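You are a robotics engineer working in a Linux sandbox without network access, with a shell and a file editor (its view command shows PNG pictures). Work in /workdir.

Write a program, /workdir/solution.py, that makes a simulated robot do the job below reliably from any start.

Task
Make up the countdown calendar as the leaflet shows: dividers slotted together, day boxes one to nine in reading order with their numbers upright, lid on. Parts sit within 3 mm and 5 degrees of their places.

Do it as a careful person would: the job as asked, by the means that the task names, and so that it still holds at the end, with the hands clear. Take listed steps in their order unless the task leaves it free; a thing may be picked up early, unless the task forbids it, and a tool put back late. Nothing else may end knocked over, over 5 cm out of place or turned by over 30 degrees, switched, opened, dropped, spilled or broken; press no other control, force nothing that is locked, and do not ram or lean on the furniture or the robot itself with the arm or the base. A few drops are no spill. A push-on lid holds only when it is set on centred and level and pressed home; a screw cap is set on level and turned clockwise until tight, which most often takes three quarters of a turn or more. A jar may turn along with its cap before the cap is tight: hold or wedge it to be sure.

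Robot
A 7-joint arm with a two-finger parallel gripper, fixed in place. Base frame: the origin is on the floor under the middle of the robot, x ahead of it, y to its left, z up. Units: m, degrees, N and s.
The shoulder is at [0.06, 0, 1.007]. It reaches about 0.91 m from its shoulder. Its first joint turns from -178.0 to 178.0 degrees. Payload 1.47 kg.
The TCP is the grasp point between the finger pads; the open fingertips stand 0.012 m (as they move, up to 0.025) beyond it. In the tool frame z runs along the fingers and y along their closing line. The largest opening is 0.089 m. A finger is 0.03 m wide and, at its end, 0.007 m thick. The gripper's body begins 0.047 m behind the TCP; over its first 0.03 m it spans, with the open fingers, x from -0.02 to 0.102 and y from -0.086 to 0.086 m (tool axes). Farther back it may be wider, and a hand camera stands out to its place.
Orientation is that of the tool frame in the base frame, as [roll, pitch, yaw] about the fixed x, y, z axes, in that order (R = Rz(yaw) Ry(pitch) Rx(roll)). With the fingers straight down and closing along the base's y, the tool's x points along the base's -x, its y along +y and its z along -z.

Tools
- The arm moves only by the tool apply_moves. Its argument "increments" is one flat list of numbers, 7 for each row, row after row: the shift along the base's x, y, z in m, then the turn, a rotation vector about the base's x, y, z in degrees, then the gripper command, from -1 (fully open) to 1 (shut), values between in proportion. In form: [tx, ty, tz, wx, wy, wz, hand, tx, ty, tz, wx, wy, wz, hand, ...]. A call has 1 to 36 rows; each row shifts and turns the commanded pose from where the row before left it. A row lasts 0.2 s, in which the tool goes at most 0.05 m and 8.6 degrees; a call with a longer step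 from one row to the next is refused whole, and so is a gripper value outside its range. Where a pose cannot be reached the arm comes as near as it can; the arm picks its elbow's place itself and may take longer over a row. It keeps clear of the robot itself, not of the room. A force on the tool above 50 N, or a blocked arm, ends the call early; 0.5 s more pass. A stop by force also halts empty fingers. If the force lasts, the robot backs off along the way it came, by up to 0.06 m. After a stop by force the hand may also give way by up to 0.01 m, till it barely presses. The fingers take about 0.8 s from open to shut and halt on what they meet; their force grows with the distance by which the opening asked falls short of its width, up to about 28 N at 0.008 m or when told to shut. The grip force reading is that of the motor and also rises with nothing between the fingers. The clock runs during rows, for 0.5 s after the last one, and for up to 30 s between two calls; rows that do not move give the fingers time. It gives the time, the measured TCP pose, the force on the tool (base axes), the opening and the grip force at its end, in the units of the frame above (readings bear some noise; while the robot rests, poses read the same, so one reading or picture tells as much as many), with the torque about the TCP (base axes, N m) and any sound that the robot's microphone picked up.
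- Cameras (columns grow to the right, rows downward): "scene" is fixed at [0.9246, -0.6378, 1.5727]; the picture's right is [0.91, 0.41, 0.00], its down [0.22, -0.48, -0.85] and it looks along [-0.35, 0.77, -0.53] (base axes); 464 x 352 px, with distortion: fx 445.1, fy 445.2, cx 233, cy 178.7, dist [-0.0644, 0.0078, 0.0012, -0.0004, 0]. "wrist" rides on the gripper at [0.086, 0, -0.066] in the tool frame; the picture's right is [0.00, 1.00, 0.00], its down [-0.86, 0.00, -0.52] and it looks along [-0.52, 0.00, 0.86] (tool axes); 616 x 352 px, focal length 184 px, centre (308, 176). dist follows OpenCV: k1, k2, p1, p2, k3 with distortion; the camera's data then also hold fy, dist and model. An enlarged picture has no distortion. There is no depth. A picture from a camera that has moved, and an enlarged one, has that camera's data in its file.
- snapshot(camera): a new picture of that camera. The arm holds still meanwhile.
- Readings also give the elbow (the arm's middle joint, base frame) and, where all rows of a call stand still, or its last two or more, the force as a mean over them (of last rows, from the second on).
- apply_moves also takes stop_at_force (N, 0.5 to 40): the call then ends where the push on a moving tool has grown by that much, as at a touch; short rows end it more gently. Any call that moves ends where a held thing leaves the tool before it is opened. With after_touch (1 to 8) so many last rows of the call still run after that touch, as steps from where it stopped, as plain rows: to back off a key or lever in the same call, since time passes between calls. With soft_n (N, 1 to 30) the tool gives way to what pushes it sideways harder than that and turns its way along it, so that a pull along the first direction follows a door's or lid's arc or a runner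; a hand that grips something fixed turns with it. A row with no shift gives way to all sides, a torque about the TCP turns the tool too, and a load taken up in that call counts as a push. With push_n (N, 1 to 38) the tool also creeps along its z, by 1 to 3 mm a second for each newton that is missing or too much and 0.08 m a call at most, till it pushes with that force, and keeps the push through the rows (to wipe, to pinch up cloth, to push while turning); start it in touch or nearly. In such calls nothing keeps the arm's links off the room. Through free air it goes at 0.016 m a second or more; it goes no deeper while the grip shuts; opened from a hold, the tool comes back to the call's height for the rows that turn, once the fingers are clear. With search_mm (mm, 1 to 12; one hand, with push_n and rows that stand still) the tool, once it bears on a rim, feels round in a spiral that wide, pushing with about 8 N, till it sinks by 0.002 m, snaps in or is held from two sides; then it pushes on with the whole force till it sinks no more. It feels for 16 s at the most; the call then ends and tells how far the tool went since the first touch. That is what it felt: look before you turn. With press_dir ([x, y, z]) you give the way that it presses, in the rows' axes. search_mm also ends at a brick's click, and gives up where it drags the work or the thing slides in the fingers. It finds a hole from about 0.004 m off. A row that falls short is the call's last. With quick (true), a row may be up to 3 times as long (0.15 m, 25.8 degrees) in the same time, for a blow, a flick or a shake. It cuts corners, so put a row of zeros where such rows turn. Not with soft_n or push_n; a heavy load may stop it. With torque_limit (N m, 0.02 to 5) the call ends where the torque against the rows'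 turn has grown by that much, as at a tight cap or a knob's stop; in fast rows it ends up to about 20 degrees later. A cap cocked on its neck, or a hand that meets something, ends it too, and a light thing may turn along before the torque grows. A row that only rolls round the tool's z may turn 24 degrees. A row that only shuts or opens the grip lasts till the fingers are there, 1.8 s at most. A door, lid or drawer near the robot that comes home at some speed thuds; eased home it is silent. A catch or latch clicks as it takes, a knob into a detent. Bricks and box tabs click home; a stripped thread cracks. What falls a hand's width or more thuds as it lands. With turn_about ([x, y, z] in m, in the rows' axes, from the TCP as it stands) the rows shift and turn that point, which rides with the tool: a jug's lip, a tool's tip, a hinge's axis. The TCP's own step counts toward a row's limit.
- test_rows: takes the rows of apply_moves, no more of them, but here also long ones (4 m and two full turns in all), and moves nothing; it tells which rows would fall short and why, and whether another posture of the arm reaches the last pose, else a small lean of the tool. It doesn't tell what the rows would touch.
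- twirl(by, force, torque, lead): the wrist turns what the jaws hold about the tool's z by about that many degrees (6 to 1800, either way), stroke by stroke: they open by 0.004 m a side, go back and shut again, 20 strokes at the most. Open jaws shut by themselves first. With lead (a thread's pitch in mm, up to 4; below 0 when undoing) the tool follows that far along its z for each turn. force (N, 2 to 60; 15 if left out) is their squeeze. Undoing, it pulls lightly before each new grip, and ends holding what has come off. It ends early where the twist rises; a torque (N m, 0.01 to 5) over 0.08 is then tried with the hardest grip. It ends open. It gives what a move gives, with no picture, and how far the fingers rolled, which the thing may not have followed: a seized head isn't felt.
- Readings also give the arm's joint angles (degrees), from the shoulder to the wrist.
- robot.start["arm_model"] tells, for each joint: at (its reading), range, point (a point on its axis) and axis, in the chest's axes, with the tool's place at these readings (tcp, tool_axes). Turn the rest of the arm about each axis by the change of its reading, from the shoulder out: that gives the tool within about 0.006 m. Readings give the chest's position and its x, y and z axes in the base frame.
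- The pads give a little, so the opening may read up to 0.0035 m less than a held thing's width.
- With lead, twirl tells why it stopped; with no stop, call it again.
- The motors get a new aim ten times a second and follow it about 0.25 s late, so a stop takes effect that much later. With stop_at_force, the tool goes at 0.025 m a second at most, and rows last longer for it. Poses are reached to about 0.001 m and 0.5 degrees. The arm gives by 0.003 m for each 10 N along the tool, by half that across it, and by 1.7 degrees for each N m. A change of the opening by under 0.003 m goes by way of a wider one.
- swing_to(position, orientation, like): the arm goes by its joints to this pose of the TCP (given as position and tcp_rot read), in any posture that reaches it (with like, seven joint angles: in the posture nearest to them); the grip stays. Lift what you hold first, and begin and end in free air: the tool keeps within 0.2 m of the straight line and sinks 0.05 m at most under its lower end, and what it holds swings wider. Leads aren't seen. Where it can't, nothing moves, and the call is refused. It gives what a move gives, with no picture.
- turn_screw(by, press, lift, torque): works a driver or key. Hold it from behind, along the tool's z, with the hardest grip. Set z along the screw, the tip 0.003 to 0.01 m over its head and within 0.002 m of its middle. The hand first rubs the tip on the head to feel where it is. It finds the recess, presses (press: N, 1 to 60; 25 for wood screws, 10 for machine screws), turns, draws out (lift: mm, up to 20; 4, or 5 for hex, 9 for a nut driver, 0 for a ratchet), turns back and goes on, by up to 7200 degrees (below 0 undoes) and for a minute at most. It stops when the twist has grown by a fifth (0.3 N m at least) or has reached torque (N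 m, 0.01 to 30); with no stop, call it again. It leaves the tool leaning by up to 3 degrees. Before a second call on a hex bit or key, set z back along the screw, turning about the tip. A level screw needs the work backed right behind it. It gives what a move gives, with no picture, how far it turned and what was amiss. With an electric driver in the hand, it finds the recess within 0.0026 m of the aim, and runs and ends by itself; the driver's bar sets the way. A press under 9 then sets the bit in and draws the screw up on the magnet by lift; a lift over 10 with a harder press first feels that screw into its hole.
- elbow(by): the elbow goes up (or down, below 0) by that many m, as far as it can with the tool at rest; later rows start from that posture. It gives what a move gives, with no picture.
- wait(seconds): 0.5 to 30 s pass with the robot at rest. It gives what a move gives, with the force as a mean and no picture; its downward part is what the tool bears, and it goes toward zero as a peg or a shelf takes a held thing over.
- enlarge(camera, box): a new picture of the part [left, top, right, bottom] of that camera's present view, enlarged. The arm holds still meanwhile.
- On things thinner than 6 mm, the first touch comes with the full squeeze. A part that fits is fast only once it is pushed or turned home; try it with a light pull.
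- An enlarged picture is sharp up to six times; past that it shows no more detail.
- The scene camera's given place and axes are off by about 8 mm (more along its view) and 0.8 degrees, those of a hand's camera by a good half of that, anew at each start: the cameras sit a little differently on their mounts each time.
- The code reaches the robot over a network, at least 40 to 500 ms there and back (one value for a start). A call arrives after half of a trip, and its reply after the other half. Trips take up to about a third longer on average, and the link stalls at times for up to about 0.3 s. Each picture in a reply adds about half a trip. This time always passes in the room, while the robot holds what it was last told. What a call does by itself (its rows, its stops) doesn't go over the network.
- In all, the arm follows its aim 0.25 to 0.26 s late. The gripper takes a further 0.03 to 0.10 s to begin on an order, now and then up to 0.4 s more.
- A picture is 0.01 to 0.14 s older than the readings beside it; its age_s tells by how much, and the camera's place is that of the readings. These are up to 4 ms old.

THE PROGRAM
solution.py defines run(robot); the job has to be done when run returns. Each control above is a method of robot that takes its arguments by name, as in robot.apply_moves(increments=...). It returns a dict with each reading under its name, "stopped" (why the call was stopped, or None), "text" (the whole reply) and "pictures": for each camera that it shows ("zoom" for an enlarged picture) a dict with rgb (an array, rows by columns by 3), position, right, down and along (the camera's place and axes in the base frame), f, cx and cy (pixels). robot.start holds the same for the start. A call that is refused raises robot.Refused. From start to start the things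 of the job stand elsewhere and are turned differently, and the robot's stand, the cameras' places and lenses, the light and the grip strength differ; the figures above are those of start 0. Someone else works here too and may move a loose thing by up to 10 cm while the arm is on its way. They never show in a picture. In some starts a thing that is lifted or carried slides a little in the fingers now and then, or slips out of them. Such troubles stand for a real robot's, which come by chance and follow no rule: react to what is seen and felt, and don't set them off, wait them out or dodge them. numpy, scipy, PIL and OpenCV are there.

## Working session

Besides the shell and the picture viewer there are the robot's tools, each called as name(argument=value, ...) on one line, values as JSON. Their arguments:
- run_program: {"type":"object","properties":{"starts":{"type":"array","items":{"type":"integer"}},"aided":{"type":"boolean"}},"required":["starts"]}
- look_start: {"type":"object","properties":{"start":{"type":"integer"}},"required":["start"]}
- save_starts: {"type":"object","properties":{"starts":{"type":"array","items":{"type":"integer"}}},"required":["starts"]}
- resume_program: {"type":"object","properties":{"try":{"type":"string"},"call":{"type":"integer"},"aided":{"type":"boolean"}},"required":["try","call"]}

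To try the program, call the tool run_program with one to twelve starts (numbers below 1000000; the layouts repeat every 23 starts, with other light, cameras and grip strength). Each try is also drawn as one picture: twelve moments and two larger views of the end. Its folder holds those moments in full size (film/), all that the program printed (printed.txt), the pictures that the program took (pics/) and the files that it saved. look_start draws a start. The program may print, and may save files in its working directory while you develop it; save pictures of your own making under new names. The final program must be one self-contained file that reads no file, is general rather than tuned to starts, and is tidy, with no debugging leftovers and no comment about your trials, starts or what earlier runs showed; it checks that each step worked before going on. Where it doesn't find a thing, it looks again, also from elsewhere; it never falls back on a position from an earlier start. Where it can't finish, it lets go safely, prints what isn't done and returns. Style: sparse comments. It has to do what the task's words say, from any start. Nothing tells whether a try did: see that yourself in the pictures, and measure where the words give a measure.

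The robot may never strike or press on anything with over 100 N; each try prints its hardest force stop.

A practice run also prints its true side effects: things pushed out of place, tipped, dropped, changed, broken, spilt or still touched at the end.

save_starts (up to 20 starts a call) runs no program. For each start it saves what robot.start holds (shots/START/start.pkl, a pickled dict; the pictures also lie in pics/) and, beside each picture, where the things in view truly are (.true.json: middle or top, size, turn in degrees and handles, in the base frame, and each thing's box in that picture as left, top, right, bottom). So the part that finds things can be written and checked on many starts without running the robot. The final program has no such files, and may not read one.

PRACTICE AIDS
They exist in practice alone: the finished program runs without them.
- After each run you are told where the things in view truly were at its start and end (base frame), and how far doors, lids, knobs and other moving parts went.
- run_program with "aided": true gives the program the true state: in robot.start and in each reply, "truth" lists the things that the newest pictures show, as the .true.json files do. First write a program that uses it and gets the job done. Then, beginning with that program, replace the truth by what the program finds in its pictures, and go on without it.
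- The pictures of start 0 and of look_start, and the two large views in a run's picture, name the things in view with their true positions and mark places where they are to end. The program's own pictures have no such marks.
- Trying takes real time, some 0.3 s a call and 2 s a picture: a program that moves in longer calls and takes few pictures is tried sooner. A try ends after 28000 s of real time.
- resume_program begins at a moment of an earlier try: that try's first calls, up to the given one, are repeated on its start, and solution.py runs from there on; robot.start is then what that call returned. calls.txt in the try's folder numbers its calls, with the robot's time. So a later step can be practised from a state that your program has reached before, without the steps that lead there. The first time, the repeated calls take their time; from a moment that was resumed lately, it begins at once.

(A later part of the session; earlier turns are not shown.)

run_program(starts=[126,134,509,504,518,510,507,512])

```text
start 126: the program ran to its end; ended at 1447 s after 864 calls; force stops 0; side effects: none; picture: runs/056_start126/film.png
truly, at the start (base frame, m): calendar case middle [0.332, 0.397, 0.779], turned 126.0 degrees; divider middle [0.258, 0.587, 0.771], turned -44.0 degrees; divider middle [0.314, 0.644, 0.771], turned -44.0 degrees; divider middle [0.23, 0.558, 0.771], turned -44.0 degrees; divider middle [0.286, 0.616, 0.771], turned -44.0 degrees; day box middle [0.403, 0.148, 0.769], turned 4.0 degrees; day box middle [0.171, 0.684, 0.77], turned 49.0 degrees; day box middle [0.453, 0.54, 0.77], turned 146.0 degrees; day box middle [0.502, 0.333, 0.77], turned 37.0 degrees; day box middle [0.499, 0.117, 0.77], turned -131.0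 degrees; day box middle [0.584, 0.403, 0.77], turned 71.0 degrees; day box middle [0.077, 0.508, 0.77], turned 69.0 degrees; day box middle [0.594, 0.096, 0.77], turned 174.0 degrees; day box middle [0.124, 0.77, 0.762], turned -75.0 degrees; calendar lid middle [0.713, 0.218, 0.76], turned -83.0 degrees
truly, at the end (base frame, m): calendar case middle [0.332, 0.396, 0.779], turned 126.0 degrees; divider middle [0.312, 0.382, 0.773], turned 126.0 degrees; divider middle [0.352, 0.411, 0.773], turned -54.0 degrees; divider middle [0.347, 0.377, 0.773], turned -144.0 degrees; divider middle [0.317, 0.417, 0.773], turned -144.0 degrees; day box middle [0.321, 0.328, 0.778], turned 126.0 degrees; day box middle [0.291, 0.367, 0.778], turned 126.0 degrees; day box middle [0.263, 0.408, 0.778], turned 126.0 degrees; day box middle [0.362, 0.356, 0.778], turned 126.0 degrees; day box middle [0.332, 0.396, 0.778], turned 126.0 degrees; day box middle [0.303, 0.437, 0.778], turned 126.0 degrees; day box middle [0.401, 0.386, 0.778], turned 126.0 degrees; day box middle [0.373, 0.425, 0.778], turned 127.0 degrees; day box middle [0.343, 0.467, 0.778], turned 125.0 degrees; calendar lid middle [0.333, 0.396, 0.816], turned -54.0 degrees; project board middle [0.38, 0.404, 0.744], turned -44.0 degrees
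a brown divider is no longer where it was seen
a brown divider is no longer where it was seen
a brown divider is no longer where it was seen
a brown divider is no longer where it was seen
a brown divider is no longer where it was seen
a brown divider is no longer where it was seen
a brown divider is no longer where it was seen
a brown divider is no longer where it was seen
a brown divider is no longer where it was seen
a brown divider is no longer where it was seen
a brown divider is no longer where it was seen
the grasp of day box 9 failed
the fingers met something on their way to the lid
The calendar is made up.

start 134: the program ran to its end; ended at 926 s after 609 calls; force stops 0; side effects: none; picture: runs/056_start134/film.png
truly, at the start (base frame, m): calendar case middle [0.38, 0.391, 0.779], turned -131.0 degrees; divider middle [0.293, 0.626, 0.771], turned -45.0 degrees; divider middle [0.35, 0.682, 0.771], turned -45.0 degrees; divider middle [0.265, 0.598, 0.771], turned -45.0 degrees; divider middle [0.322, 0.654, 0.771], turned -45.0 degrees; day box middle [0.511, 0.199, 0.77], turned 87.0 degrees; day box middle [0.211, 0.422, 0.77], turned 69.0 degrees; day box middle [0.472, 0.489, 0.77], turned 104.0 degrees; day box middle [0.072, 0.666, 0.769], turned -163.0 degrees; day box middle [0.533, 0.076, 0.768], turned -126.0 degrees; day box middle [0.528, 0.327, 0.77], turned -29.0 degrees; day box middle [0.16, 0.684, 0.77], turned 43.0 degrees; day box middle [0.44, 0.245, 0.77], turned -120.0 degrees; day box middle [0.241, 0.762, 0.77], turned -82.0 degrees; calendar lid middle [0.72, 0.28, 0.76], turned -73.0 degrees; project board middle [0.414, 0.442, 0.744], turned -45.0 degrees
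truly, at the end (base frame, m): calendar case middle [0.381, 0.392, 0.779], turned -131.0 degrees; divider middle [0.4, 0.376, 0.773], turned -130.0 degrees; divider middle [0.362, 0.408, 0.773], turned 50.0 degrees; divider middle [0.397, 0.411, 0.773], turned -41.0 degrees; divider middle [0.365, 0.373, 0.773], turned -41.0 degrees; day box middle [0.452, 0.398, 0.778], turned -131.0 degrees; day box middle [0.42, 0.359, 0.778], turned -131.0 degrees; day box middle [0.387, 0.321, 0.778], turned -130.0 degrees; day box middle [0.414, 0.431, 0.778], turned -131.0 degrees; day box middle [0.381, 0.392, 0.778], turned -131.0 degrees; day box middle [0.348, 0.354, 0.778], turned -131.0 degrees; day box middle [0.375, 0.462, 0.778], turned -130.0 degrees; day box middle [0.343, 0.424, 0.778], turned -131.0 degrees; day box middle [0.311, 0.386, 0.778], turned -131.0 degrees; calendar lid middle [0.382, 0.392, 0.816], turned -41.0 degrees; project board middle [0.414, 0.442, 0.744], turned -45.0 degrees
a brown divider is no longer where it was seen
day box 9 has to be grasped anew
The calendar is made up.

start 509: the program ran to its end; ended at 1010 s after 662 calls; force stops 0; side effects: none; picture: runs/056_start509/film.png
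truly, at the start (base frame, m): calendar case middle [0.286, 0.456, 0.779], turned -45.0 degrees; divider middle [0.152, 0.626, 0.771], turned -45.0 degrees; divider middle [0.209, 0.682, 0.771], turned -45.0 degrees; divider middle [0.124, 0.598, 0.771], turned -45.0 degrees; divider middle [0.18, 0.654, 0.771], turned -45.0 degrees; day box middle [0.185, 0.323, 0.77], turned -161.0 degrees; day box middle [0.142, 0.788, 0.77], turned 105.0 degrees; day box middle [0.54, 0.389, 0.77], turned 160.0 degrees; day box middle [0.054, 0.526, 0.77], turned 82.0 degrees; day box middle [0.307, 0.256, 0.77], turned 148.0 degrees; day box middle [0.446, 0.293, 0.77], turned -129.0 degrees; day box middle [-0.049, 0.606, 0.77], turned 168.0 degrees; day box middle [0.378, 0.581, 0.768], turned 101.0 degrees; day box middle [0.007, 0.771, 0.767], turned -85.0 degrees; calendar lid middle [0.505, 0.117, 0.76], turned 6.0 degrees; project board middle [0.272, 0.442, 0.744], turned -45.0 degrees
truly, at the end (base frame, m): calendar case middle [0.288, 0.457, 0.779], turned -45.0 degrees; divider middle [0.306, 0.475, 0.773], turned -45.0 degrees; divider middle [0.27, 0.44, 0.773], turned -45.0 degrees; divider middle [0.271, 0.475, 0.773], turned -135.0 degrees; divider middle [0.306, 0.44, 0.773], turned -135.0 degrees; day box middle [0.288, 0.528, 0.778], turned -45.0 degrees; day box middle [0.324, 0.493, 0.778], turned -45.0 degrees; day box middle [0.358, 0.458, 0.778], turned -45.0 degrees; day box middle [0.252, 0.493, 0.778], turned -45.0 degrees; day box middle [0.288, 0.458, 0.778], turned -45.0 degrees; day box middle [0.324, 0.421, 0.778], turned -44.0 degrees; day box middle [0.217, 0.458, 0.778], turned -45.0 degrees; day box middle [0.253, 0.421, 0.778],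 turned -45.0 degrees; day box middle [0.289, 0.388, 0.778], turned -45.0 degrees; calendar lid middle [0.289, 0.457, 0.816], turned 45.0 degrees; project board middle [0.272, 0.442, 0.744], turned -45.0 degrees
a brown divider slipped out of the fingers
day box 2 slipped out of the fingers
day box 2 has to be grasped anew
The calendar is made up.

start 504: the program ran to its end; ended at 1092 s after 606 calls; force stops 0; side effects: none; picture: runs/056_start504/film.png
truly, at the start (base frame, m): calendar case middle [0.564, 0.115, 0.779], turned 7.0 degrees; divider middle [0.55, 0.335, 0.771], turned -90.0 degrees; divider middle [0.63, 0.335, 0.771], turned -90.0 degrees; divider middle [0.51, 0.335, 0.771], turned -90.0 degrees; divider middle [0.59, 0.335, 0.771], turned -90.0 degrees; day box middle [0.478, -0.026, 0.77], turned 87.0 degrees; day box middle [0.488, 0.527, 0.768], turned -55.0 degrees; day box middle [0.375, 0.133, 0.77], turned -140.0 degrees; day box middle [0.596, 0.528, 0.768], turned 29.0 degrees; day box middle [0.362, -0.255, 0.77], turned -29.0 degrees; day box middle [0.452, -0.124, 0.77], turned -51.0 degrees; day box middle [0.452, 0.269, 0.77], turned 88.0 degrees; day box middle [0.351, 0.036, 0.77], turned -53.0 degrees; day box middle [0.383, 0.495, 0.77], turned 15.0 degrees; calendar lid middle [0.6, -0.193, 0.76], turned 158.0 degrees; card stand middle [0.57, 0.335, 0.758], turned -90.0 degrees
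truly, at the end (base frame, m): calendar case middle [0.564, 0.115, 0.779], turned 7.0 degrees; divider middle [0.561, 0.14, 0.773], turned -174.0 degrees; divider middle [0.566, 0.091, 0.773], turned -173.0 degrees; divider middle [0.539, 0.112, 0.773], turned -84.0 degrees; divider middle [0.588, 0.118, 0.773], turned -83.0 degrees; day box middle [0.509, 0.158, 0.778], turned 6.0 degrees; day box middle [0.557, 0.166, 0.778], turned 7.0 degrees; day box middle [0.608, 0.171, 0.778], turned 6.0 degrees; day box middle [0.514, 0.11, 0.778], turned 6.0 degrees; day box middle [0.563, 0.114, 0.778], turned 7.0 degrees; day box middle [0.614, 0.12, 0.778], turned 7.0 degrees; day box middle [0.519, 0.059, 0.778], turned 7.0 degrees; day box middle [0.568, 0.066, 0.778], turned 7.0 degrees; day box middle [0.62, 0.071, 0.778], turned 7.0 degrees; calendar lid middle [0.564, 0.114, 0.816], turned -173.0 degrees; project board middle [0.505, 0.12, 0.744], turned -90.0 degrees
day box 4 slipped out of the fingers
The calendar is made up.

start 518: the program ran to its end; ended at 1041 s after 582 calls; force stops 0; side effects: none; picture: runs/056_start518/film.png
truly, at the start (base frame, m): calendar case middle [0.364, 0.466, 0.779], turned 141.0 degrees; divider middle [0.258, 0.661, 0.771], turned -45.0 degrees; divider middle [0.315, 0.718, 0.771], turned -45.0 degrees; divider middle [0.23, 0.633, 0.771], turned -45.0 degrees; divider middle [0.286, 0.689, 0.771], turned -45.0 degrees; day box middle [0.467, 0.247, 0.77], turned -38.0 degrees; day box middle [0.016, 0.647, 0.77], turned 134.0 degrees; day box middle [0.431, 0.318, 0.77], turned 81.0 degrees; day box middle [0.183, 0.479, 0.77], turned -164.0 degrees; day box middle [0.612, 0.369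, 0.77], turned -141.0 degrees; day box middle [0.478, 0.638, 0.767], turned -118.0 degrees; day box middle [0.083, 0.549, 0.77], turned 18.0 degrees; day box middle [0.607, 0.473, 0.77], turned -46.0 degrees; day box middle [0.11, 0.655, 0.77], turned -90.0 degrees; calendar lid middle [0.653, 0.242, 0.76], turned -135.0 degrees
truly, at the end (base frame, m): calendar case middle [0.362, 0.465, 0.779], turned 142.0 degrees; divider middle [0.347, 0.445, 0.773], turned -38.0 degrees; divider middle [0.378, 0.484, 0.773], turned -38.0 degrees; divider middle [0.382, 0.449, 0.773], turned -128.0 degrees; divider middle [0.343, 0.481, 0.773], turned -128.0 degrees; day box middle [0.371, 0.396, 0.778], turned 142.0 degrees; day box middle [0.33, 0.426, 0.778], turned 142.0 degrees; day box middle [0.292, 0.455, 0.778], turned 142.0 degrees; day box middle [0.403, 0.434, 0.778], turned 142.0 degrees; day box middle [0.363, 0.463, 0.778], turned 142.0 degrees; day box middle [0.322, 0.496, 0.778], turned 142.0 degrees; day box middle [0.431, 0.473, 0.778], turned 142.0 degrees; day box middle [0.394, 0.504, 0.778], turned 142.0 degrees; day box middle [0.353, 0.535, 0.778], turned 142.0 degrees; calendar lid middle [0.363, 0.465, 0.816], turned -38.0 degrees; project board middle [0.378, 0.477, 0.744], turned -45.0 degrees
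The calendar is made up.

start 510: the program ran to its end; ended at 998 s after 586 calls; force stops 0; side effects: none; picture: runs/056_start510/film.png
truly, at the start (base frame, m): calendar case middle [0.525, 0.07, 0.779], turned -90.0 degrees; divider middle [0.55, 0.285, 0.771], turned -90.0 degrees; divider middle [0.63, 0.285, 0.771], turned -90.0 degrees; divider middle [0.51, 0.285, 0.771], turned -90.0 degrees; divider middle [0.59, 0.285, 0.771], turned -90.0 degrees; day box middle [0.332, -0.241, 0.768], turned 52.0 degrees; day box middle [0.339, 0.439, 0.77], turned -37.0 degrees; day box middle [0.679, -0.002, 0.768], turned -159.0 degrees; day box middle [0.387, -0.099, 0.77], turned 65.0 degrees; day box middle [0.328, 0.038, 0.768], turned 14.0 degrees; day box middle [0.648, -0.127, 0.77], turned 70.0 degrees; day box middle [0.372, 0.279, 0.77], turned -12.0 degrees; day box middle [0.426, -0.274, 0.77], turned -8.0 degrees; day box middle [0.449, 0.445, 0.77], turned 91.0 degrees; calendar lid middle [0.568, -0.271, 0.76], turned -26.0 degrees; project board middle [0.505, 0.07, 0.744], turned -90.0 degrees
truly, at the end (base frame, m): calendar case middle [0.527, 0.07, 0.779], turned -90.0 degrees; divider middle [0.552, 0.07, 0.773], turned -90.0 degrees; divider middle [0.501, 0.07, 0.773], turned -90.0 degrees; divider middle [0.527, 0.095, 0.773], turned -180.0 degrees; divider middle [0.526, 0.045, 0.773], turned -180.0 degrees; day box middle [0.578, 0.12, 0.778], turned -90.0 degrees; day box middle [0.577, 0.071, 0.778], turned -90.0 degrees; day box middle [0.577, 0.019, 0.778], turned -90.0 degrees; day box middle [0.527, 0.121, 0.778], turned -90.0 degrees; day box middle [0.527, 0.07, 0.778], turned -90.0 degrees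; day box middle [0.527, 0.02, 0.778], turned -90.0 degrees; day box middle [0.475, 0.121, 0.778], turned -90.0 degrees; day box middle [0.476, 0.07, 0.778], turned -90.0 degrees; day box middle [0.476, 0.02, 0.778], turned -90.0 degrees; calendar lid middle [0.527, 0.069, 0.816], turned 90.0 degrees; project board middle [0.505, 0.07, 0.744], turned -90.0 degrees
The calendar is made up.

start 507: the program ran to its end; ended at 1032 s after 684 calls; force stops 0; side effects: none; picture: runs/056_start507/film.png
truly, at the start (base frame, m): calendar case middle [0.392, 0.491, 0.779], turned -45.0 degrees; divider middle [0.258, 0.661, 0.771], turned -45.0 degrees; divider middle [0.315, 0.718, 0.771], turned -45.0 degrees; divider middle [0.23, 0.633, 0.771], turned -45.0 degrees; divider middle [0.286, 0.689, 0.771], turned -45.0 degrees; day box middle [0.508, 0.146, 0.77], turned -51.0 degrees; day box middle [0.026, 0.708, 0.767], turned 151.0 degrees; day box middle [0.597, 0.119, 0.767], turned 146.0 degrees; day box middle [0.16, 0.454, 0.769], turned 0.0 degrees; day box middle [0.679, 0.209, 0.768], turned -115.0 degrees; day box middle [0.291, 0.396, 0.77], turned -4.0 degrees; day box middle [0.088, 0.569, 0.77], turned 30.0 degrees; day box middle [0.372, 0.284, 0.77], turned -130.0 degrees; day box middle [0.204, 0.792, 0.77], turned 177.0 degrees; calendar lid middle [0.632, 0.365, 0.76], turned -46.0 degrees
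truly, at the end (base frame, m): calendar case middle [0.394, 0.492, 0.779], turned -45.0 degrees; divider middle [0.412, 0.51, 0.773], turned -45.0 degrees; divider middle [0.376, 0.474, 0.773], turned -45.0 degrees; divider middle [0.376, 0.51, 0.773], turned -135.0 degrees; divider middle [0.412, 0.474, 0.773], turned -135.0 degrees; day box middle [0.393, 0.562, 0.778], turned -45.0 degrees; day box middle [0.428, 0.527, 0.778], turned -44.0 degrees; day box middle [0.465, 0.493, 0.778], turned -45.0 degrees; day box middle [0.357, 0.527, 0.778], turned -45.0 degrees; day box middle [0.394, 0.491, 0.778], turned -45.0 degrees; day box middle [0.43, 0.456, 0.778], turned -45.0 degrees; day box middle [0.325, 0.492, 0.778], turned -45.0 degrees; day box middle [0.359, 0.456, 0.778], turned -45.0 degrees; day box middle [0.394, 0.421, 0.778], turned -44.0 degrees; calendar lid middle [0.395, 0.492, 0.816], turned 45.0 degrees; project board middle [0.378, 0.477, 0.744], turned -45.0 degrees
a brown divider slipped out of the fingers
a brown divider has to be grasped anew
day box 2 slipped out of the fingers
day box 9 has to be grasped anew
The calendar is made up.

start 512: the program ran to its end; ended at 962 s after 560 calls; force stops 0; side effects: none; picture: runs/056_start512/film.png
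truly, at the start (base frame, m): calendar case middle [0.354, 0.295, 0.779], turned -44.0 degrees; divider middle [0.258, 0.59, 0.771], turned -45.0 degrees; divider middle [0.315, 0.647, 0.771], turned -45.0 degrees; divider middle [0.23, 0.562, 0.771], turned -45.0 degrees; divider middle [0.286, 0.619, 0.771], turned -45.0 degrees; day box middle [0.232, 0.368, 0.77], turned -157.0 degrees; day box middle [0.007, 0.534, 0.768], turned 126.0 degrees; day box middle [0.624, 0.334, 0.77], turned -69.0 degrees; day box middle [0.171, 0.419, 0.77], turned 37.0 degrees; day box middle [0.569, 0.093, 0.77], turned -149.0 degrees; day box middle [0.512, 0.521, 0.768], turned 88.0 degrees; day box middle [0.101, 0.559, 0.77], turned -48.0 degrees; day box middle [0.521, 0.36, 0.77], turned -166.0 degrees; day box middle [0.141, 0.699, 0.77], turned 126.0 degrees; calendar lid middle [0.706, 0.185, 0.76], turned 1.0 degrees
truly, at the end (base frame, m): calendar case middle [0.355, 0.295, 0.779], turned -44.0 degrees; divider middle [0.373, 0.312, 0.773], turned 136.0 degrees; divider middle [0.338, 0.277, 0.773], turned 136.0 degrees; divider middle [0.337, 0.312, 0.773], turned -134.0 degrees; divider middle [0.373, 0.277, 0.773], turned -134.0 degrees; day box middle [0.354, 0.366, 0.778], turned -44.0 degrees; day box middle [0.39, 0.331, 0.778], turned -44.0 degrees; day box middle [0.426, 0.296, 0.778], turned -44.0 degrees; day box middle [0.319, 0.33, 0.778], turned -44.0 degrees; day box middle [0.355, 0.294, 0.778], turned -44.0 degrees; day box middle [0.391, 0.26, 0.778], turned -44.0 degrees; day box middle [0.285, 0.295, 0.778], turned -44.0 degrees; day box middle [0.32, 0.259, 0.778], turned -44.0 degrees; day box middle [0.356, 0.224, 0.778], turned -44.0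 degrees; calendar lid middle [0.355, 0.294, 0.816], turned -44.0 degrees; project board middle [0.378, 0.407, 0.744], turned -45.0 degrees
The calendar is made up.
```

```bash
cd /workdir && ls runs/056_start126 runs/056_start126/pics | head -80; cat runs/056_start126/printed.txt; sed -n 1,140p runs/056_start126/calls.txt | cut -c1-140
```

```text
runs/056_start126:
calls.txt
film
film.png
pics
printed.txt
solution.py

runs/056_start126/pics:
000_scene.json
000_scene.png
000_wrist.json
000_wrist.png
002_wrist.json
002_wrist.png
005_wrist.json
005_wrist.png
007_wrist.json
007_wrist.png
010_zoom.json
010_zoom.png
012_zoom.json
012_zoom.png
015_zoom.json
015_zoom.png
017_zoom.json
017_zoom.png
020_zoom.json
020_zoom.png
022_zoom.json
022_zoom.png
025_zoom.json
025_zoom.png
028_zoom.json
028_zoom.png
031_zoom.json
031_zoom.png
033_zoom.json
033_zoom.png
036_zoom.json
036_zoom.png
040_zoom.json
040_zoom.png
044_zoom.json
044_zoom.png
047_zoom.json
047_zoom.png
049_zoom.json
049_zoom.png
052_zoom.json
052_zoom.png
055_zoom.json
055_zoom.png
057_zoom.json
057_zoom.png
061_zoom.json
061_zoom.png
064_zoom.json
064_zoom.png
070_zoom.json
070_zoom.png
074_zoom.json
074_zoom.png
076_zoom.json
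076_zoom.png
078_zoom.json
078_zoom.png
081_zoom.json
081_zoom.png
084_zoom.json
084_zoom.png
086_zoom.json
086_zoom.png
088_zoom.json
088_zoom.png
091_zoom.json
091_zoom.png
096_zoom.json
096_zoom.png
100_zoom.json
a brown divider is no longer where it was seen
a brown divider is no longer where it was seen
a brown divider is no longer where it was seen
a brown divider is no longer where it was seen
a brown divider is no longer where it was seen
a brown divider is no longer where it was seen
a brown divider is no longer where it was seen
a brown divider is no longer where it was seen
a brown divider is no longer where it was seen
a brown divider is no longer where it was seen
a brown divider is no longer where it was seen
the grasp of day box 9 failed
the fingers met something on their way to the lid
The calendar is made up.
1 4.5 s apply_moves
2 4.6 s snapshot
3 6.9 s apply_moves
4 7.0 s snapshot
5 9.5 s apply_moves
6 9.7 s snapshot
7 14.4 s apply_moves
8 14.5 s enlarge
9 17.1 s apply_moves
10 17.2 s enlarge
11 20.3 s apply_moves
12 20.5 s enlarge
13 23.6 s apply_moves
14 23.7 s enlarge
15 27.9 s apply_moves
16 28.0 s enlarge
17 31.1 s apply_moves
18 31.2 s enlarge
19 33.9 s apply_moves
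20 34.0 s enlarge
21 41.4 s apply_moves
22 41.5 s enlarge
23 46.9 s apply_moves
24 47.0 s enlarge
25 49.9 s apply_moves
26 50.2 s enlarge
27 54.0 s apply_moves
28 54.1 s enlarge
29 56.1 s apply_moves
30 57.5 s apply_moves
31 58.5 s apply_moves
32 58.7 s enlarge
33 59.8 s apply_moves
34 61.9 s apply_moves
35 62.0 s enlarge
36 66.7 s apply_moves
37 66.8 s enlarge
38 68.8 s apply_moves
39 69.0 s enlarge
40 74.6 s apply_moves
41 74.8 s enlarge
42 81.9 s apply_moves
43 82.0 s enlarge
44 84.6 s apply_moves
45 84.7 s enlarge
46 88.1 s apply_moves
47 89.2 s elbow
48 89.3 s enlarge
49 94.1 s apply_moves
50 94.2 s enlarge
51 100.3 s apply_moves
52 101.7 s apply_moves
53 102.8 s apply_moves
54 103.8 s apply_moves
55 103.9 s enlarge
56 104.9 s apply_moves
57 106.9 s apply_moves
58 107.0 s enlarge
59 109.5 s apply_moves
60 109.6 s enlarge
61 111.6 s apply_moves
62 111.8 s enlarge
63 117.4 s apply_moves
64 117.5 s enlarge
65 124.3 s apply_moves
66 124.4 s enlarge
67 127.0 s apply_moves
68 127.2 s enlarge
69 130.5 s apply_moves
70 130.8 s enlarge
71 135.7 s apply_moves
72 135.8 s enlarge
73 138.1 s apply_moves
74 139.7 s apply_moves
75 140.8 s apply_moves
76 141.9 s apply_moves
77 142.0 s enlarge
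78 143.2 s apply_moves
79 145.3 s apply_moves
80 145.4 s enlarge
81 150.2 s apply_moves
82 150.3 s enlarge
83 152.2 s apply_moves
84 152.3 s enlarge
85 158.0 s apply_moves
86 158.1 s enlarge
87 165.0 s apply_moves
88 166.4 s elbow
89 166.6 s enlarge
90 169.2 s apply_moves
91 169.3 s enlarge
92 172.7 s apply_moves
93 173.8 s elbow
94 173.9 s enlarge
95 178.9 s apply_moves
96 179.1 s enlarge
97 185.0 s apply_moves
98 186.6 s apply_moves
99 187.7 s apply_moves
100 188.7 s apply_moves
101 188.8 s enlarge
102 190.0 s apply_moves
103 192.2 s apply_moves
104 192.4 s enlarge
105 194.3 s apply_moves
106 194.4 s enlarge
107 197.8 s apply_moves
108 197.9 s enlarge
109 203.5 s apply_moves
110 203.6 s enlarge
111 210.5 s apply_moves
112 210.6 s enlarge
113 213.2 s apply_moves
114 213.3 s enlarge
115 216.8 s apply_moves
116 216.9 s enlarge
117 221.5 s apply_moves
118 221.6 s enlarge
119 223.6 s apply_moves
120 225.1 s apply_moves
121 226.1 s apply_moves
122 226.2 s enlarge
123 227.2 s apply_moves
124 229.3 s apply_moves
125 229.4 s enlarge
126 234.1 s apply_moves
127 234.2 s enlarge
128 236.2 s apply_moves
129 236.3 s enlarge
130 242.0 s apply_moves
131 242.1 s enlarge
132 248.7 s apply_moves
133 249.8 s elbow
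134 249.9 s enlarge
135 252.5 s apply_moves
136 253.7 s elbow
137 253.8 s enlarge
138 257.4 s apply_moves
139 257.5 s enlarge
140 262.2 s apply_moves
```

```bash
cd /workdir && cat src/60_parts.py
```

```text
# The tool's pose in the part's frame, the width between the pads, and how much further they feel for the ground.
Grasp = namedtuple("Grasp", "cost tool width feel", defaults=[0.0])


def pinch(point, yaw, lean, width):
    """The tool with its fingertips' middle at the point, leaning about the closing line with the camera's side up."""
    R = rz(yaw) @ DOWN @ turn([0, lean, 0])
    return Pose(point - fingertip(width) * R[:, 2], R)


def knob_pinch(base, yaw, lean, width):
    """A grasp of a knob that keeps the fingertips' lower corner just clear of its base."""
    aside = rz(yaw) @ [-0.006 * np.clip(lean / 25, -1, 1), 0, 0.015 * abs(np.sin(np.radians(lean)))]
    return pinch(base + aside, yaw, lean, width)


class Part:
    """A thing to be put into the case.

    seats are its right poses in the case's frame. gates are the heights above the seat at which it enters a narrow
    place, each with the way to keep to there. play tells in which directions it can be caught at a gate, and by how
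    much it is shifted then. The fingers close on centre, with room to spare before they do, and the squared axes
    come to lie along the pads. A tumbled part is one that has fallen and may lie in any attitude, up to a height of
    tallest; clutter lies round it. The hand slants by steepest at most when it grasps."""
    squared, tallest, steepest = [2], 0.0, 53

    def __init__(self, job):
        self.job, self.arm = job, job.arm
        self.near, self.parked, self.tumbled = None, None, False
        self.failed, self.clutter = [], []

    def __str__(self):
        return self.name

    def onward_cost(self, grasp):
        return 22 * (self.job.seat_for(self, grasp.tool.inv(), 0.003) is None)

    def gripped(self, held):
        """The pose in the tool's frame after the pads have centred and squared the part."""
        R = held.R
        for axis in self.squared:
            if abs(R[1, axis]) < 0.7:
                R = turn(np.degrees(np.cross(R[:, axis], unit(R[:, axis] * [1, 0, 1])))) @ R
        return Pose(held(self.centre) * [1, 0, 1] - R @ self.centre, R)

    def vantage(self, pose, grasp):
        """Where the hand takes a last look before it grasps."""
        return (pose @ grasp).raised(self.standoff)

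    def ways(self, pose, tool):
        """The direction from which the fingers come, and the one in which they lift."""
        back = -tool.R[:, 2] if self.tumbled else pose.R[:, 2]
        return back, unit(back + UP)

    def in_hand(self, held):
        return held

    def thread(self, seat):
        """Lowers the part through its gates. Returns None if it got home, or else the force that stopped it."""
        job, arm = self.job, self.arm
        goal = job.case @ seat @ job.held.inv()
        legs = []
        for height, way in self.gates:
            lane = goal.moved(job.case.R @ way)
            above, below = lane.raised(height + 0.003), lane.raised(max(height - 0.003, 0.002))
            legs += [(above, 0.003, True), (below, 0.0008, False)]
        legs += [(goal.raised(0.004), 0.0025, False), (goal.raised(-0.005), 0.001, False)]
        for pose, speed, exact in legs:
            if pose.p[2] > arm.aim.p[2] + 0.001 and not exact:
                continue
            push = job.lower(pose, speed, self.force)
            if push is not None:
                # The part may have slid down between the pads, so it can be home while the hand is still high.
                return None if arm.pose.p[2] < goal.p[2] + 0.022 else push
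            if exact:
                arm.settle(pose)
        return None

    def caught_side(self, seat, push):
        """The side or corner at which the part bears, in its own frame."""
        job, arm = self.job, self.arm
        depth = (arm.pose @ job.held)(self.shape)[:, 2].min() - arm.pose.p[2]
        torque = arm.torque() - np.cross(depth * UP, push)
        side = (job.case @ seat).inv()(arm.pose.p + np.cross(UP, torque) / push[2]) * (self.play > 0)
        return np.where(np.abs(side) > 0.45 * np.abs(side).max(), np.sign(side), 0)

    def insert(self, seat):
        for _ in range(3):
            push = self.thread(seat)
            if push is None:
                return True
            self.job.held = self.job.held @ Pose(self.play * self.caught_side(seat, push))
            self.job.go(self.arm.aim.raised(0.004), speed=0.002)
        return False

    def nudge(self, pose):
        """Draws the part a little way toward more room, with the fingertips on its top."""
        job, body = self.job, pose(self.shape)
        middle, top = body.mean(0), body[:, 2].max()
        beside = np.abs(job.case.inv()(middle)[:2]).max() - RIM_OUT
        way = np.sign(beside) * (middle - job.case.p) if beside < 0.06 else job.board.p - middle
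        tool = job.fingertips_on(Pose(flat(middle) + top * UP, job.case.R))
        job.stroke(tool, top - middle[2] + 0.005, 0.02 * unit(flat(way)))

    def parking_places(self):
        """Lists of poses on the board; first those from which the part comes to stand upright."""
        def badness(R):
            tilt = Pose(R=R).tilt
            return tilt if tilt < 40 else 100 + abs(tilt - 90) + 100 * np.ptp(self.shape @ R[2])

        spots = list(self.job.free_spots(np.linalg.norm(self.shape[0, :2])))
        for R in sorted((DOWN @ turn([0, lean, 0]) @ self.job.held.R for lean in range(-24, 49, 3)), key=badness):
            body = self.shape @ R.T
            rest = Pose(-flat(body.mean(0)) - body[:, 2].min() * UP, R)
            for spot in spots:
                yield [Pose(spot, rz(a)) @ rest for a in range(0, 360, 20)]


class Divider(Part):
    """One that has fallen flat is taken by its long edges, stood on end against the case's wall and grasped anew by
    its faces. If it can't go in from there, it is first stood across a corner of the case. If it can't be stood up
    as it is held, it is laid on the board crosswise to the arm, where the hand has the most choice."""
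    width, room, standoff, hover, force = CARD_THICK, 0.014, 0.046, 0.012, 3.0
    centre, squared, tallest, steepest = CARD_MIDDLE.p, [0, 2], 2 * CARD_HALF + 0.01, 77
    shape = corners(CARD_HALF, CARD_THICK / 2, -CARD_HEIGHT, 0)
    gates = [(CASE_DEPTH, np.zeros(3))]
    play = np.array([0.0012, 0, 0])

    def __init__(self, job, kind, side):
        super().__init__(job)
        self.kind, self.paint, self.name = kind, card_paint(kind, job.white), f"a {kind} divider"
        frame = Pose(R=rz(0 if kind == "brown" else 90))
        self.seats = [frame @ Pose([0, side * PITCH / 2, CARD_HEIGHT - CASE_DEPTH], rz(a)) for a in (0, 180)]
        self.blocks = [(self.seats[0] @ CARD_MIDDLE, np.array([CARD_HALF, CARD_THICK / 2, CARD_HEIGHT / 2]))]
        self.home = self.stations = None

    def locate(self):
        """Looks where it was last left, then in the rack, then all over the board. None if it is in its seat."""
        job = self.job
        self.home, self.stations, self.clutter, self.tumbled = None, None, [], True
        if self.near is not None:
            job.check_case(job.look_at(job.case(CASE_TOP), 0.24))
            pose = self.parked and self.measure(self.parked, job.overview)
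            pose = pose or self.search(self.near) or self.search(self.near, 60, 36)
            if self.fell_home(pose):
                return None
            if pose:
                return pose
        stock = job.racked.count(self.kind) if job.find_rack({self.kind, "grey"}) else 0
        # One that is missing from the rack may lie in the case, in the way of the others.
        stray = stock < sum(part.name == self.name for part in job.undone) and self.search(job.case.p)
        if stray:
            return stray
        if stock:
            slot = job.racked.index(self.kind)
            job.racked[slot], self.tumbled = None, False
            return job.rack @ Pose([0, RACK_SLOTS[slot], 0])
        places = [job.board([x, y, 0]) for x in (-0.3, -0.15, 0, 0.15, 0.3) for y in (-0.07, 0.08)]
        for near in sorted(places, key=lambda place: np.linalg.norm(place - (job.rack or job.case).p)):
            pose = self.search(near)
            if pose:
                return pose
        raise Setback(f"{self} was not found")

    def fell_home(self, found):
        """One in its seat is hard to see, so it is felt for there unless it was found astray nearby."""
        seat = self.job.case @ self.seats[0]
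        astray = found and 0.004 < np.linalg.norm(found(CARD_MIDDLE.p) - seat(CARD_MIDDLE.p)) < 0.12
        if astray and not self.failed or np.linalg.norm(flat(self.near - seat.p)) > 0.06:
            return False
        return any(self.seated(seat @ Pose([x, 0, 0])) for x in (0, 0.05, -0.05))

    def search(self, near, bearing=0, askew=24):
        job = self.job
        middle = flat(near) + (job.board.p[2] + 0.04) * UP
        side = rz(bearing) @ self.arm.outward(middle)
        views = job.look_round(middle + corners(0.115, 0.115, 0, 0), 0.22, side, 120, (askew - 12, askew))
        racked = rack_blocks(job.rack, [True] * 4) if job.rack else []
        unlike = slot_blocks(job.rack, [kind not in (None, self.kind) for kind in job.racked])
        seat = job.case @ self.seats[0]
        cards = find_loose_cards(views, self.kind, job.white, middle + 0.02 * UP, job.case, seat) if views else []
        cards = [card for card in cards if not (lies_in(job.blocks, job.case.inv() @ card) or lies_in(unlike, card))]
        cards.sort(key=lambda card: lies_in(racked, card))
        return next(filter(None, (self.measure(card, views) for card in cards[:3])), None)

    def measure(self, guess, wider_views):
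        job = self.job
        face = guess.R[:, 1] * np.sign(guess.R[2, 1])
        side = unit(flat(face) + 0.2 * self.arm.outward(guess.p))
        views = job.look_round(guess(self.shape), 0.2, side, 70, (24, 36))
        card, needed = None, 0.5
        for x in (0, 0.004, -0.004, 0.008, -0.008) if views else ():
            fit, support = fit_loose_card(views, guess @ Pose([x, 0, 0]), self.kind, job.white)
            if support > needed:
                card, needed = fit, support + 0.05
        if card is None:
            return None
        job.peak = card(self.shape)[:, 2].max()
        self.clutter = [block for block in job.clutter(wider_views, card(CARD_AXIS)) if not lies_in([block], card)]
        plate = card @ CARD_MIDDLE
        if abs(plate.R[2, 2]) < 0.08 and abs(plate.R[2, 1]) > 0.9:
            # One that lies almost flat does lie flat.
            plate = plate.moved(spin=np.degrees(np.cross(plate.R[:, 2], unit(flat(plate.R[:, 2])))))
        return plate @ CARD_MIDDLE.inv()

    def face_pinches(self, leans, places, depth, rolls=(0,)):
        for yaw, lean, along, roll in product((0, 180), leans, places, rolls):
            tool = Pose(R=turn([roll, 0, 0])) @ pinch(np.array([along, 0, -depth]), yaw, lean, self.width)
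            yield Grasp(abs(lean) + 1500 * min(abs(along), 0.005 + abs(along) / 3) + 2 * abs(roll), tool, self.width)

    def edge_pinches(self, pose, places):
        """On a flat ground only a corner of each fingertip gets low enough, and only if the two are about level."""
        deep = list(product((0.008, 0.005), range(-30, 41, 10), (0, 15, -15), [0]))
        shallow = [(0.0005 - 0.00025 * abs(lean), lean, roll, 0.007)
                   for lean in (-20, -10, 10, 20, 30) for roll in (0, 4, -4)]
        for (depth, lean, roll, feel), face, yaw, along in product(deep + shallow, (90, -90), (0, 180), places):
            tool = CARD_MIDDLE @ Pose(R=turn([face + roll, 0, 0])) @ pinch([along, 0, -depth], yaw, lean, CARD_HEIGHT)
            cost = 0.3 * abs(lean) + 0.1 * roll ** 2 + 300 * abs(along) + 3000 * (0.008 - depth)
            if feel:
                cost += 600 * (abs(pose.R[2] @ tool.R[:, 1]) - abs(pose.R[2, 2]))
            yield Grasp(cost, tool, CARD_HEIGHT, feel)

    def grasps(self, pose):
        if not self.tumbled:
            yield from self.face_pinches(range(0, 36, 5), (0, -0.006, 0.006), 0.02, (0, -4, 4))
            return
        places = np.arange(-3, 4) * 0.015
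        over = CARD_MIDDLE @ Pose(R=turn([180, 0, 0])) @ CARD_MIDDLE.inv()
        for grasp in self.face_pinches((-25, *range(-20, 51, 10)), (*places, -0.006, 0.006), 0.015, (0, -12, 12)):
            yield from (grasp, grasp._replace(tool=over @ grasp.tool))
        yield from self.edge_pinches(pose, (*places, -0.06, 0.06, -0.075, 0.075))

    def find_stations(self):
        """Lists of poses to set the divider down in, each with the cost of getting from there to its seat."""
        job = self.job
        across_corner = [job.case @ Pose(R=rz(a)) @ Pose([0, 0.052, CARD_HEIGHT], rz(b))
                         for a, b in product((45, 135, 225, 315), (0, 180))]
        wall = Pose([0, LINER_IN, -LINER_DROP], turn([-5.5, 0, 0]))
        upright = wall @ Pose((CARD_HALF - CASE_DEPTH + LINER_DROP) * UP, turn([0, 90, 0]))
        on_end = [job.case @ Pose(R=rz(a)) @ upright @ Pose(R=turn([b, 0, 0]) @ rz(c)) @ CARD_MIDDLE.inv()
                  for a, b, c in product((0, 90, 180, 270), (0, 180), (0, 180))]

        def within_reach(leans, places, rolls=(0,)):
            tools = [grasp.tool for grasp in self.face_pinches(leans, places, 0.015, rolls)]
            return [pose for pose in on_end if any(job.can_grasp(self, pose @ tool, self.width) for tool in tools)]

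        direct, by_a_corner = within_reach((-20, -25), [0]), within_reach((-25, 40, 50), (-0.03, 0.03))
        return [(40, across_corner), (60, direct), (80, by_a_corner), (100, within_reach([-25], [0], (-12, 12)))]

    def onward_cost(self, grasp):
        job, held = self.job, grasp.tool.inv()
        if job.seat_for(self, held, 0.003):
            return 0
        self.stations = self.stations or self.find_stations()
        for cost, poses in self.stations:
            tool = job.parking_tool(poses, held, grasp.width + self.room + 0.002)
            if tool:
                return cost + 0.5 * slant(-tool.R[:, 2])
        return 180

    def vantage(self, pose, grasp):
        """The camera stays over the divider, so that it doesn't see an end face."""
        if self.tumbled:
            return pose @ grasp @ Pose(-self.standoff * UP)
        tool = super().vantage(pose, grasp)
        along = pose.inv()((tool @ self.arm.mount).p)[0]
        return tool.moved((np.clip(along, -0.058, 0.058) - along) * pose.R[:, 0])

    def ways(self, pose, tool):
        return super().ways(pose, tool)[0], UP

    def confirm(self, pose):
        if self.tumbled:
            return pose
        view = self.arm.look(pose(self.shape), 20)
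        pose, support = fit_card(view, pose, self.paint)
        ends = [card_end(view, pose, side, 0.0015, self.paint).weight[0] for side in (1, -1)]
        self.home = pose
        return pose if support > 0.5 and min(ends) > 0.5 else None

    def nudge(self, pose):
        """One that lies on the board is pushed lengthwise by the fingertips' corner, best away from the case. The
        fingers close along it, so that the hand's wide body doesn't hang over the rim."""
        job, middle, along = self.job, pose(self.centre), unit(flat(pose.R[:, 0]))
        away, options = unit(flat(middle - job.case.p)), []
        for way, offset, yaw in product((along, -along), np.arange(0, 0.011, 0.002), (90, -90)):
            tool = pinch(np.zeros(3), heading(way) + yaw, 12, 0)
            tool = tool.moved(middle - (CARD_HALF + 0.014) * way + offset * away - tool([-0.015, 0, fingertip(0)]))
            ahead = np.array([middle + (CARD_HALF + 0.03) * way + 0.01 * UP])
            room = min(distance_to(job.blocks, job.case.inv()(ahead)), distance_to(self.clutter, ahead), 0.01)
            if all(job.can_work(t, 0) and job.clearance(t, 0) > 0.004 for t in (tool, tool.moved(0.06 * way))):
                options.append(((room, way @ away), tool, 0.06 * way))
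        if middle[2] > job.board.p[2] + 0.005 or not options:
            return super().nudge(pose)
        _, tool, shift = max(options, key=lambda option: option[0])
        job.stroke(tool, 0.015, shift)

    def parking_places(self):
        if self.home and self.job.seat_for(self, self.job.held):
            yield [self.home]
        yield from (poses for _, poses in self.find_stations())
        for poses in super().parking_places():
            yield [pose.raised(0.008) for pose in poses if abs(pose.R[:, 0] @ self.arm.outward(pose.p)) < 0.5]

    def seated(self, seat):
        return self.job.lies_flush(seat, 5)


class DayBox(Part):
    width, room, standoff, hover, force = 2 * KNOB_RADIUS, 0.015, 0.040, 0.012, 2.5
    shape = corners(BOX_HALF, BOX_HALF, -BOX_HEIGHT, 0)
    surroundings = corners(0.05, 0.05, -0.02, 0)
    centre = KNOB_AT + 0.006 * UP
    play = np.array([0.0008, 0.0008, 0])

    def __init__(self, job, number):
        super().__init__(job)
        self.paint, self.name = BoxPaint(number, job.white), f"day box {number}"
        cell = np.array([(number - 1) % 3 - 1, 1 - (number - 1) // 3, 0])
        self.seat = Pose(PITCH * cell + (BOX_HEIGHT - CASE_DEPTH) * UP)
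        self.gates = [(CASE_DEPTH - LINER_DROP, -0.001 * cell)] * int(cell.any()) + [(CARD_HEIGHT, 0.0004 * cell)]
        self.blocks = [(self.seat @ Pose(BOX_MIDDLE), np.array([BOX_HALF, BOX_HALF, BOX_HEIGHT / 2])),
                       (self.seat @ Pose(self.centre), np.array([KNOB_RADIUS, KNOB_RADIUS, KNOB_HEIGHT / 2]))]
        self.view, self.vain = None, []

    @property
    def seats(self):
        """A tumbled box has to be set down the right way up and found anew before it can go in."""
        return [] if self.tumbled else [self.seat]

    def gripped(self, held):
        return held if self.tumbled else super().gripped(held)

    def spot(self, views, count):
        """Places far off the board, and those that were looked at in vain, come last."""
        board = self.job.board
        plan = Plan(board @ Pose([0, 0.07, BOX_HEIGHT - 0.004]), 0.56, 0.28, 0.0025)
        doubt = 3 * np.clip(np.abs(board.inv()(plan.points)[..., :2]) - BOARD_HALF - 0.03, 0, 0.1).max(-1)
        for point in self.vain:
            doubt += 0.3 * (np.linalg.norm(plan.points - point, axis=-1) < 0.04)
        return [point + 0.004 * UP for score, point in spot_box(views, self.paint, plan, count, doubt) if score > 0]

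    def places(self):
        yield from self.spot(self.job.overview, 2) if self.near is None else [self.near]
        yield from self.spot(self.job.look_over(), 5)

    def upright_box(self, view, near):
        pose, support = find_box(view, self.paint, near, 0.025)
        self.view, self.tumbled = view, False
        return pose if support > 0.55 and has_colour([view], pose, self.paint.number, self.job.white) else None

    def any_box(self, view, near):
        """A box in any attitude, looked at from three sides that the case doesn't hide."""
        job, paint = self.job, BoxPaint(self.paint.number, self.job.white, 0.91)
        (score, near), = spot_box([view], paint, Plan(Pose(near), 0.09, 0.09, 0.002), 1)
        if score < 0.12:
            return None
        away = max((job.case.R @ rz(a)[:, 0] for a in (0, 90, 180, 270)), key=lambda way: way @ (near - job.case.p))
        views = job.look_round(near + self.surroundings, 0.18, away, 80)
        if not views:
            return None
        pose, support = find_tumbled_box(views, paint, near, job.white, job.case)
        for view in views:
            upright = self.upright_box(view, pose(BOX_MIDDLE) - BOX_MIDDLE if support > 0.5 else near)
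            if upright and fit_box(views, upright, paint, knob=False)[1] > support - 0.1:
                return upright
        self.tumbled = True
        return pose if support > 0.5 else None

    def locate(self):
        untouched = self.near is None
        for near in self.places():
            view = self.job.look_at(near + self.surroundings, 0.18)
            pose = view and (untouched and self.upright_box(view, near) or self.any_box(view, near))
            # One that is in its seat already is another box.
            if pose and distance_to(self.job.blocks, pose(BOX_MIDDLE[None])) > -0.008:
                return pose
            self.vain.append(near)
        raise Setback(f"{self} was not found")

    def grasps(self, pose):
        for yaw in range(0, 360, 15):
            for lean in (0, 6, 12, 18, 24, 30, 36, 42, -10, -20):
                cost = 1.5 * abs(lean) + 0.1 * abs(wrap(yaw, 90))
                yield Grasp(cost, knob_pinch(KNOB_AT + 0.002 * UP, yaw, lean, self.width), self.width)
        if self.tumbled:
            yield from self.righting_grasps()

    def righting_grasps(self):
        def awkward(lean):
            """The hand can lean further with its camera on the upper side."""
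            return 0.1 * abs(lean) + max(abs(lean) - (80 if lean > 0 else 55), 0)

        for yaw, lean in product(range(0, 360, 15), (50, 60, 70, 80, 90, -40, -50, -60, -70, -80, -90)):
            yield Grasp(85 + awkward(lean), knob_pinch(0.002 * UP, yaw, lean, self.width), self.width)
        for yaw, lean, shift in product(range(0, 360, 90), range(-170, 181, 10), (0, 0.009, -0.009)):
            tool = pinch(BOX_MIDDLE + shift * UP, yaw, lean, 2 * BOX_HALF)
            yield Grasp(70 + awkward(lean) + 1000 * abs(shift), tool.moved(-0.005 * tool.R[:, 2]), 2 * BOX_HALF)
        for yaw, lean in product((0, 180), range(0, 360, 15)):
            tool = Pose(R=turn([90, 0, 0])) @ pinch(np.zeros(3), yaw, lean, BOX_HEIGHT)
            yield Grasp(170 + abs(wrap(lean, 90)), tool.moved(BOX_MIDDLE - 0.01 * tool.R[:, 2]), BOX_HEIGHT)

    def confirm(self, pose):
        if self.tumbled:
            return pose
        view = self.arm.look(pose(self.shape), 20)
        alone, support = fit_box([view], pose, self.paint, (4, 4, 2, 2, 2, 4))
        both, agreement = fit_box([view, self.view], alone, self.paint, reaches=(0.0015, 0.001, 0.0007))
        return both if min(support, agreement) > 0.5 else None

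    def in_hand(self, held):
        tool = self.arm.pose
        view = self.arm.look((tool @ held)(self.shape), 20)
        best = (None, 0.45)
        for slide, pitch, spin in [(0, 0, 0), (4, 0, 0), (0, 12, 0), (0, -12, 0), (0, 0, 12), (0, 0, -12)]:
            start = held.moved([0, 0, slide / 1000], [0, pitch, spin])
            pose, support = fit_box([view], tool @ self.gripped(start), self.paint, (2, 0.3, 2, 0.4, 4, 4), axes=tool.R)
            if support > best[1]:
                best = (tool.inv() @ pose, support)
            if support > 0.75:
                break
        return best[0]

    def seated(self, seat):
        view = self.arm.look(seat(self.shape), 20)
        pose, support = fit_box([view], seat, self.paint, (2, 2, 1, 1, 1, 2), (0.002, 0.0012, 0.001),
                                hidden=lambda points: points[:, 2] < seat.p[2] - 0.003)
        if not has_colour([view], pose, self.paint.number, self.job.white):
            return False
        if support > 0.3 and np.linalg.norm(pose.p - seat.p) < 0.003:
            return True
        return self.job.lies_flush(seat @ Pose(KNOB_AT + KNOB_HEIGHT * UP), 4)


class Lid(Part):
    name = "the lid"
    width, room, standoff, hover, force = 2 * LID_KNOB_RADIUS, 0.019, 0.065, 0.05, 2.5
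    shape = corners(LID_HALF, LID_HALF, -LID_THICK, 0)
    centre, tallest = 0.014 * UP, 0.11
    resting = [Pose((LID_THICK - LINER_DROP) * UP, rz(a)) for a in (0, 90, 180, 270)]
    blocks = []
    view = None

    @property
    def seats(self):
        """The turn of a tumbled lid is not known, so it has to be laid on the board and found anew."""
        return [] if self.tumbled else self.resting

    def places(self):
        job = self.job
        if self.near is not None:
            yield self.near
        job.look_over()
        yield from (pose.p for score, pose in job.spot_lids() if score > 0.15)
        yield from (job.case.p, job.board([-0.25, 0, 0]), job.board([0.25, 0, 0]))

    def level_lid(self, near):
        job = self.job
        self.view, self.tumbled = job.look_at(near + corners(0.11, 0.11, 0, 0), 0.26), False
        if self.view is None:
            return None
        score, pose = spot_lid(self.view, Pose(near), 0.04, 0.04, job.white)
        pose, knob, edges = fit_lid([self.view], pose, job.white)
        return pose if score > 0.2 and knob > 0.6 and edges > 0.4 else None

    def any_lid(self, near):
        """A lid that may lean or lie on other things, found by its knob."""
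        job = self.job
        middle, side = flat(near) + (job.board.p[2] + 0.055) * UP, self.arm.outward(near)
        views = job.look_round(middle + corners(0.13, 0.13, 0, 0), 0.24, side, 120)
        score, top = spot_knob_top(views, middle, 0.17, 0.045, job.white)
        views = job.look_round(top + corners(0.035, 0.035, -0.02, 0), 0.18, side, 120, (18, 30)) if score > 0.4 else []
        if not views:
            return None
        pose, support = fit_leaning_lid(views, spot_knob_top(views, top, 0.03, 0.016, job.white)[1])
        if support < 0.55:
            return None
        level = pose.tilt < 6 and pose.p[2] < job.board.p[2] + 0.01 and self.level_lid(pose.p)
        self.tumbled, job.peak = not level, pose(self.shape)[:, 2].max()
        return level or pose

    def locate(self):
        at_rest = self.near is None or self.parked
        for near in self.places():
            on_board = flat(near) + (self.job.board.p[2] + LID_THICK) * UP
            pose = at_rest and self.level_lid(on_board) or self.any_lid(near)
            if pose:
                return pose
        raise Setback("the lid was not found")

    def grasps(self, pose):
        for yaw in range(45, 360, 90):
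            for lean in (0, 6, 12, 18, 24, 30, 36):
                yield Grasp(1.5 * lean, knob_pinch(0.006 * UP, yaw, lean, self.width), self.width)

    def confirm(self, pose):
        if self.tumbled:
            return pose
        better, knob, edges = fit_lid([self.arm.look(), self.view], pose, self.job.white)
        return better if knob > 0.6 and edges > 0.25 else None

    def insert(self, seat):
        """Dips one corner into the case, slides it into the case's corner and lays the lid down."""
        job, arm = self.job, self.arm
        goal = job.case @ seat
        low = unit(flat((goal @ job.held.inv()).R[:, 1]))
        dip = 2.5 * np.cross(UP, low)
        start = goal.moved(-0.005 * low, dip).raised(LINER_DROP) @ job.held.inv()
        if job.lower(start.raised(0.014), 0.004, self.force) is not None:
            return False
        arm.settle(start.raised(0.014))
        if job.lower(start.raised(-0.004), 0.0008, self.force) is None:
            return False
        touch = arm.pose.p[2] - start.p[2]
        arm.settle(start.raised(touch + 0.0013), 0.0005)
        for shift in (0.0084, -0.0012):
            job.go(arm.aim.moved(shift * low), speed=0.001, rest=1)
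        level = goal.moved(0.0022 * low).raised(touch) @ job.held.inv()
        if job.lower(level.raised(0.003), 0.0005, self.force) is None:
            job.lower(level.raised(-0.004), 0.0008, self.force)
        return arm.pose.p[2] < level.p[2] + 0.002

    def seated(self, seat):
        return self.job.lies_flush(seat.raised(LID_KNOB_HEIGHT), 12)
```

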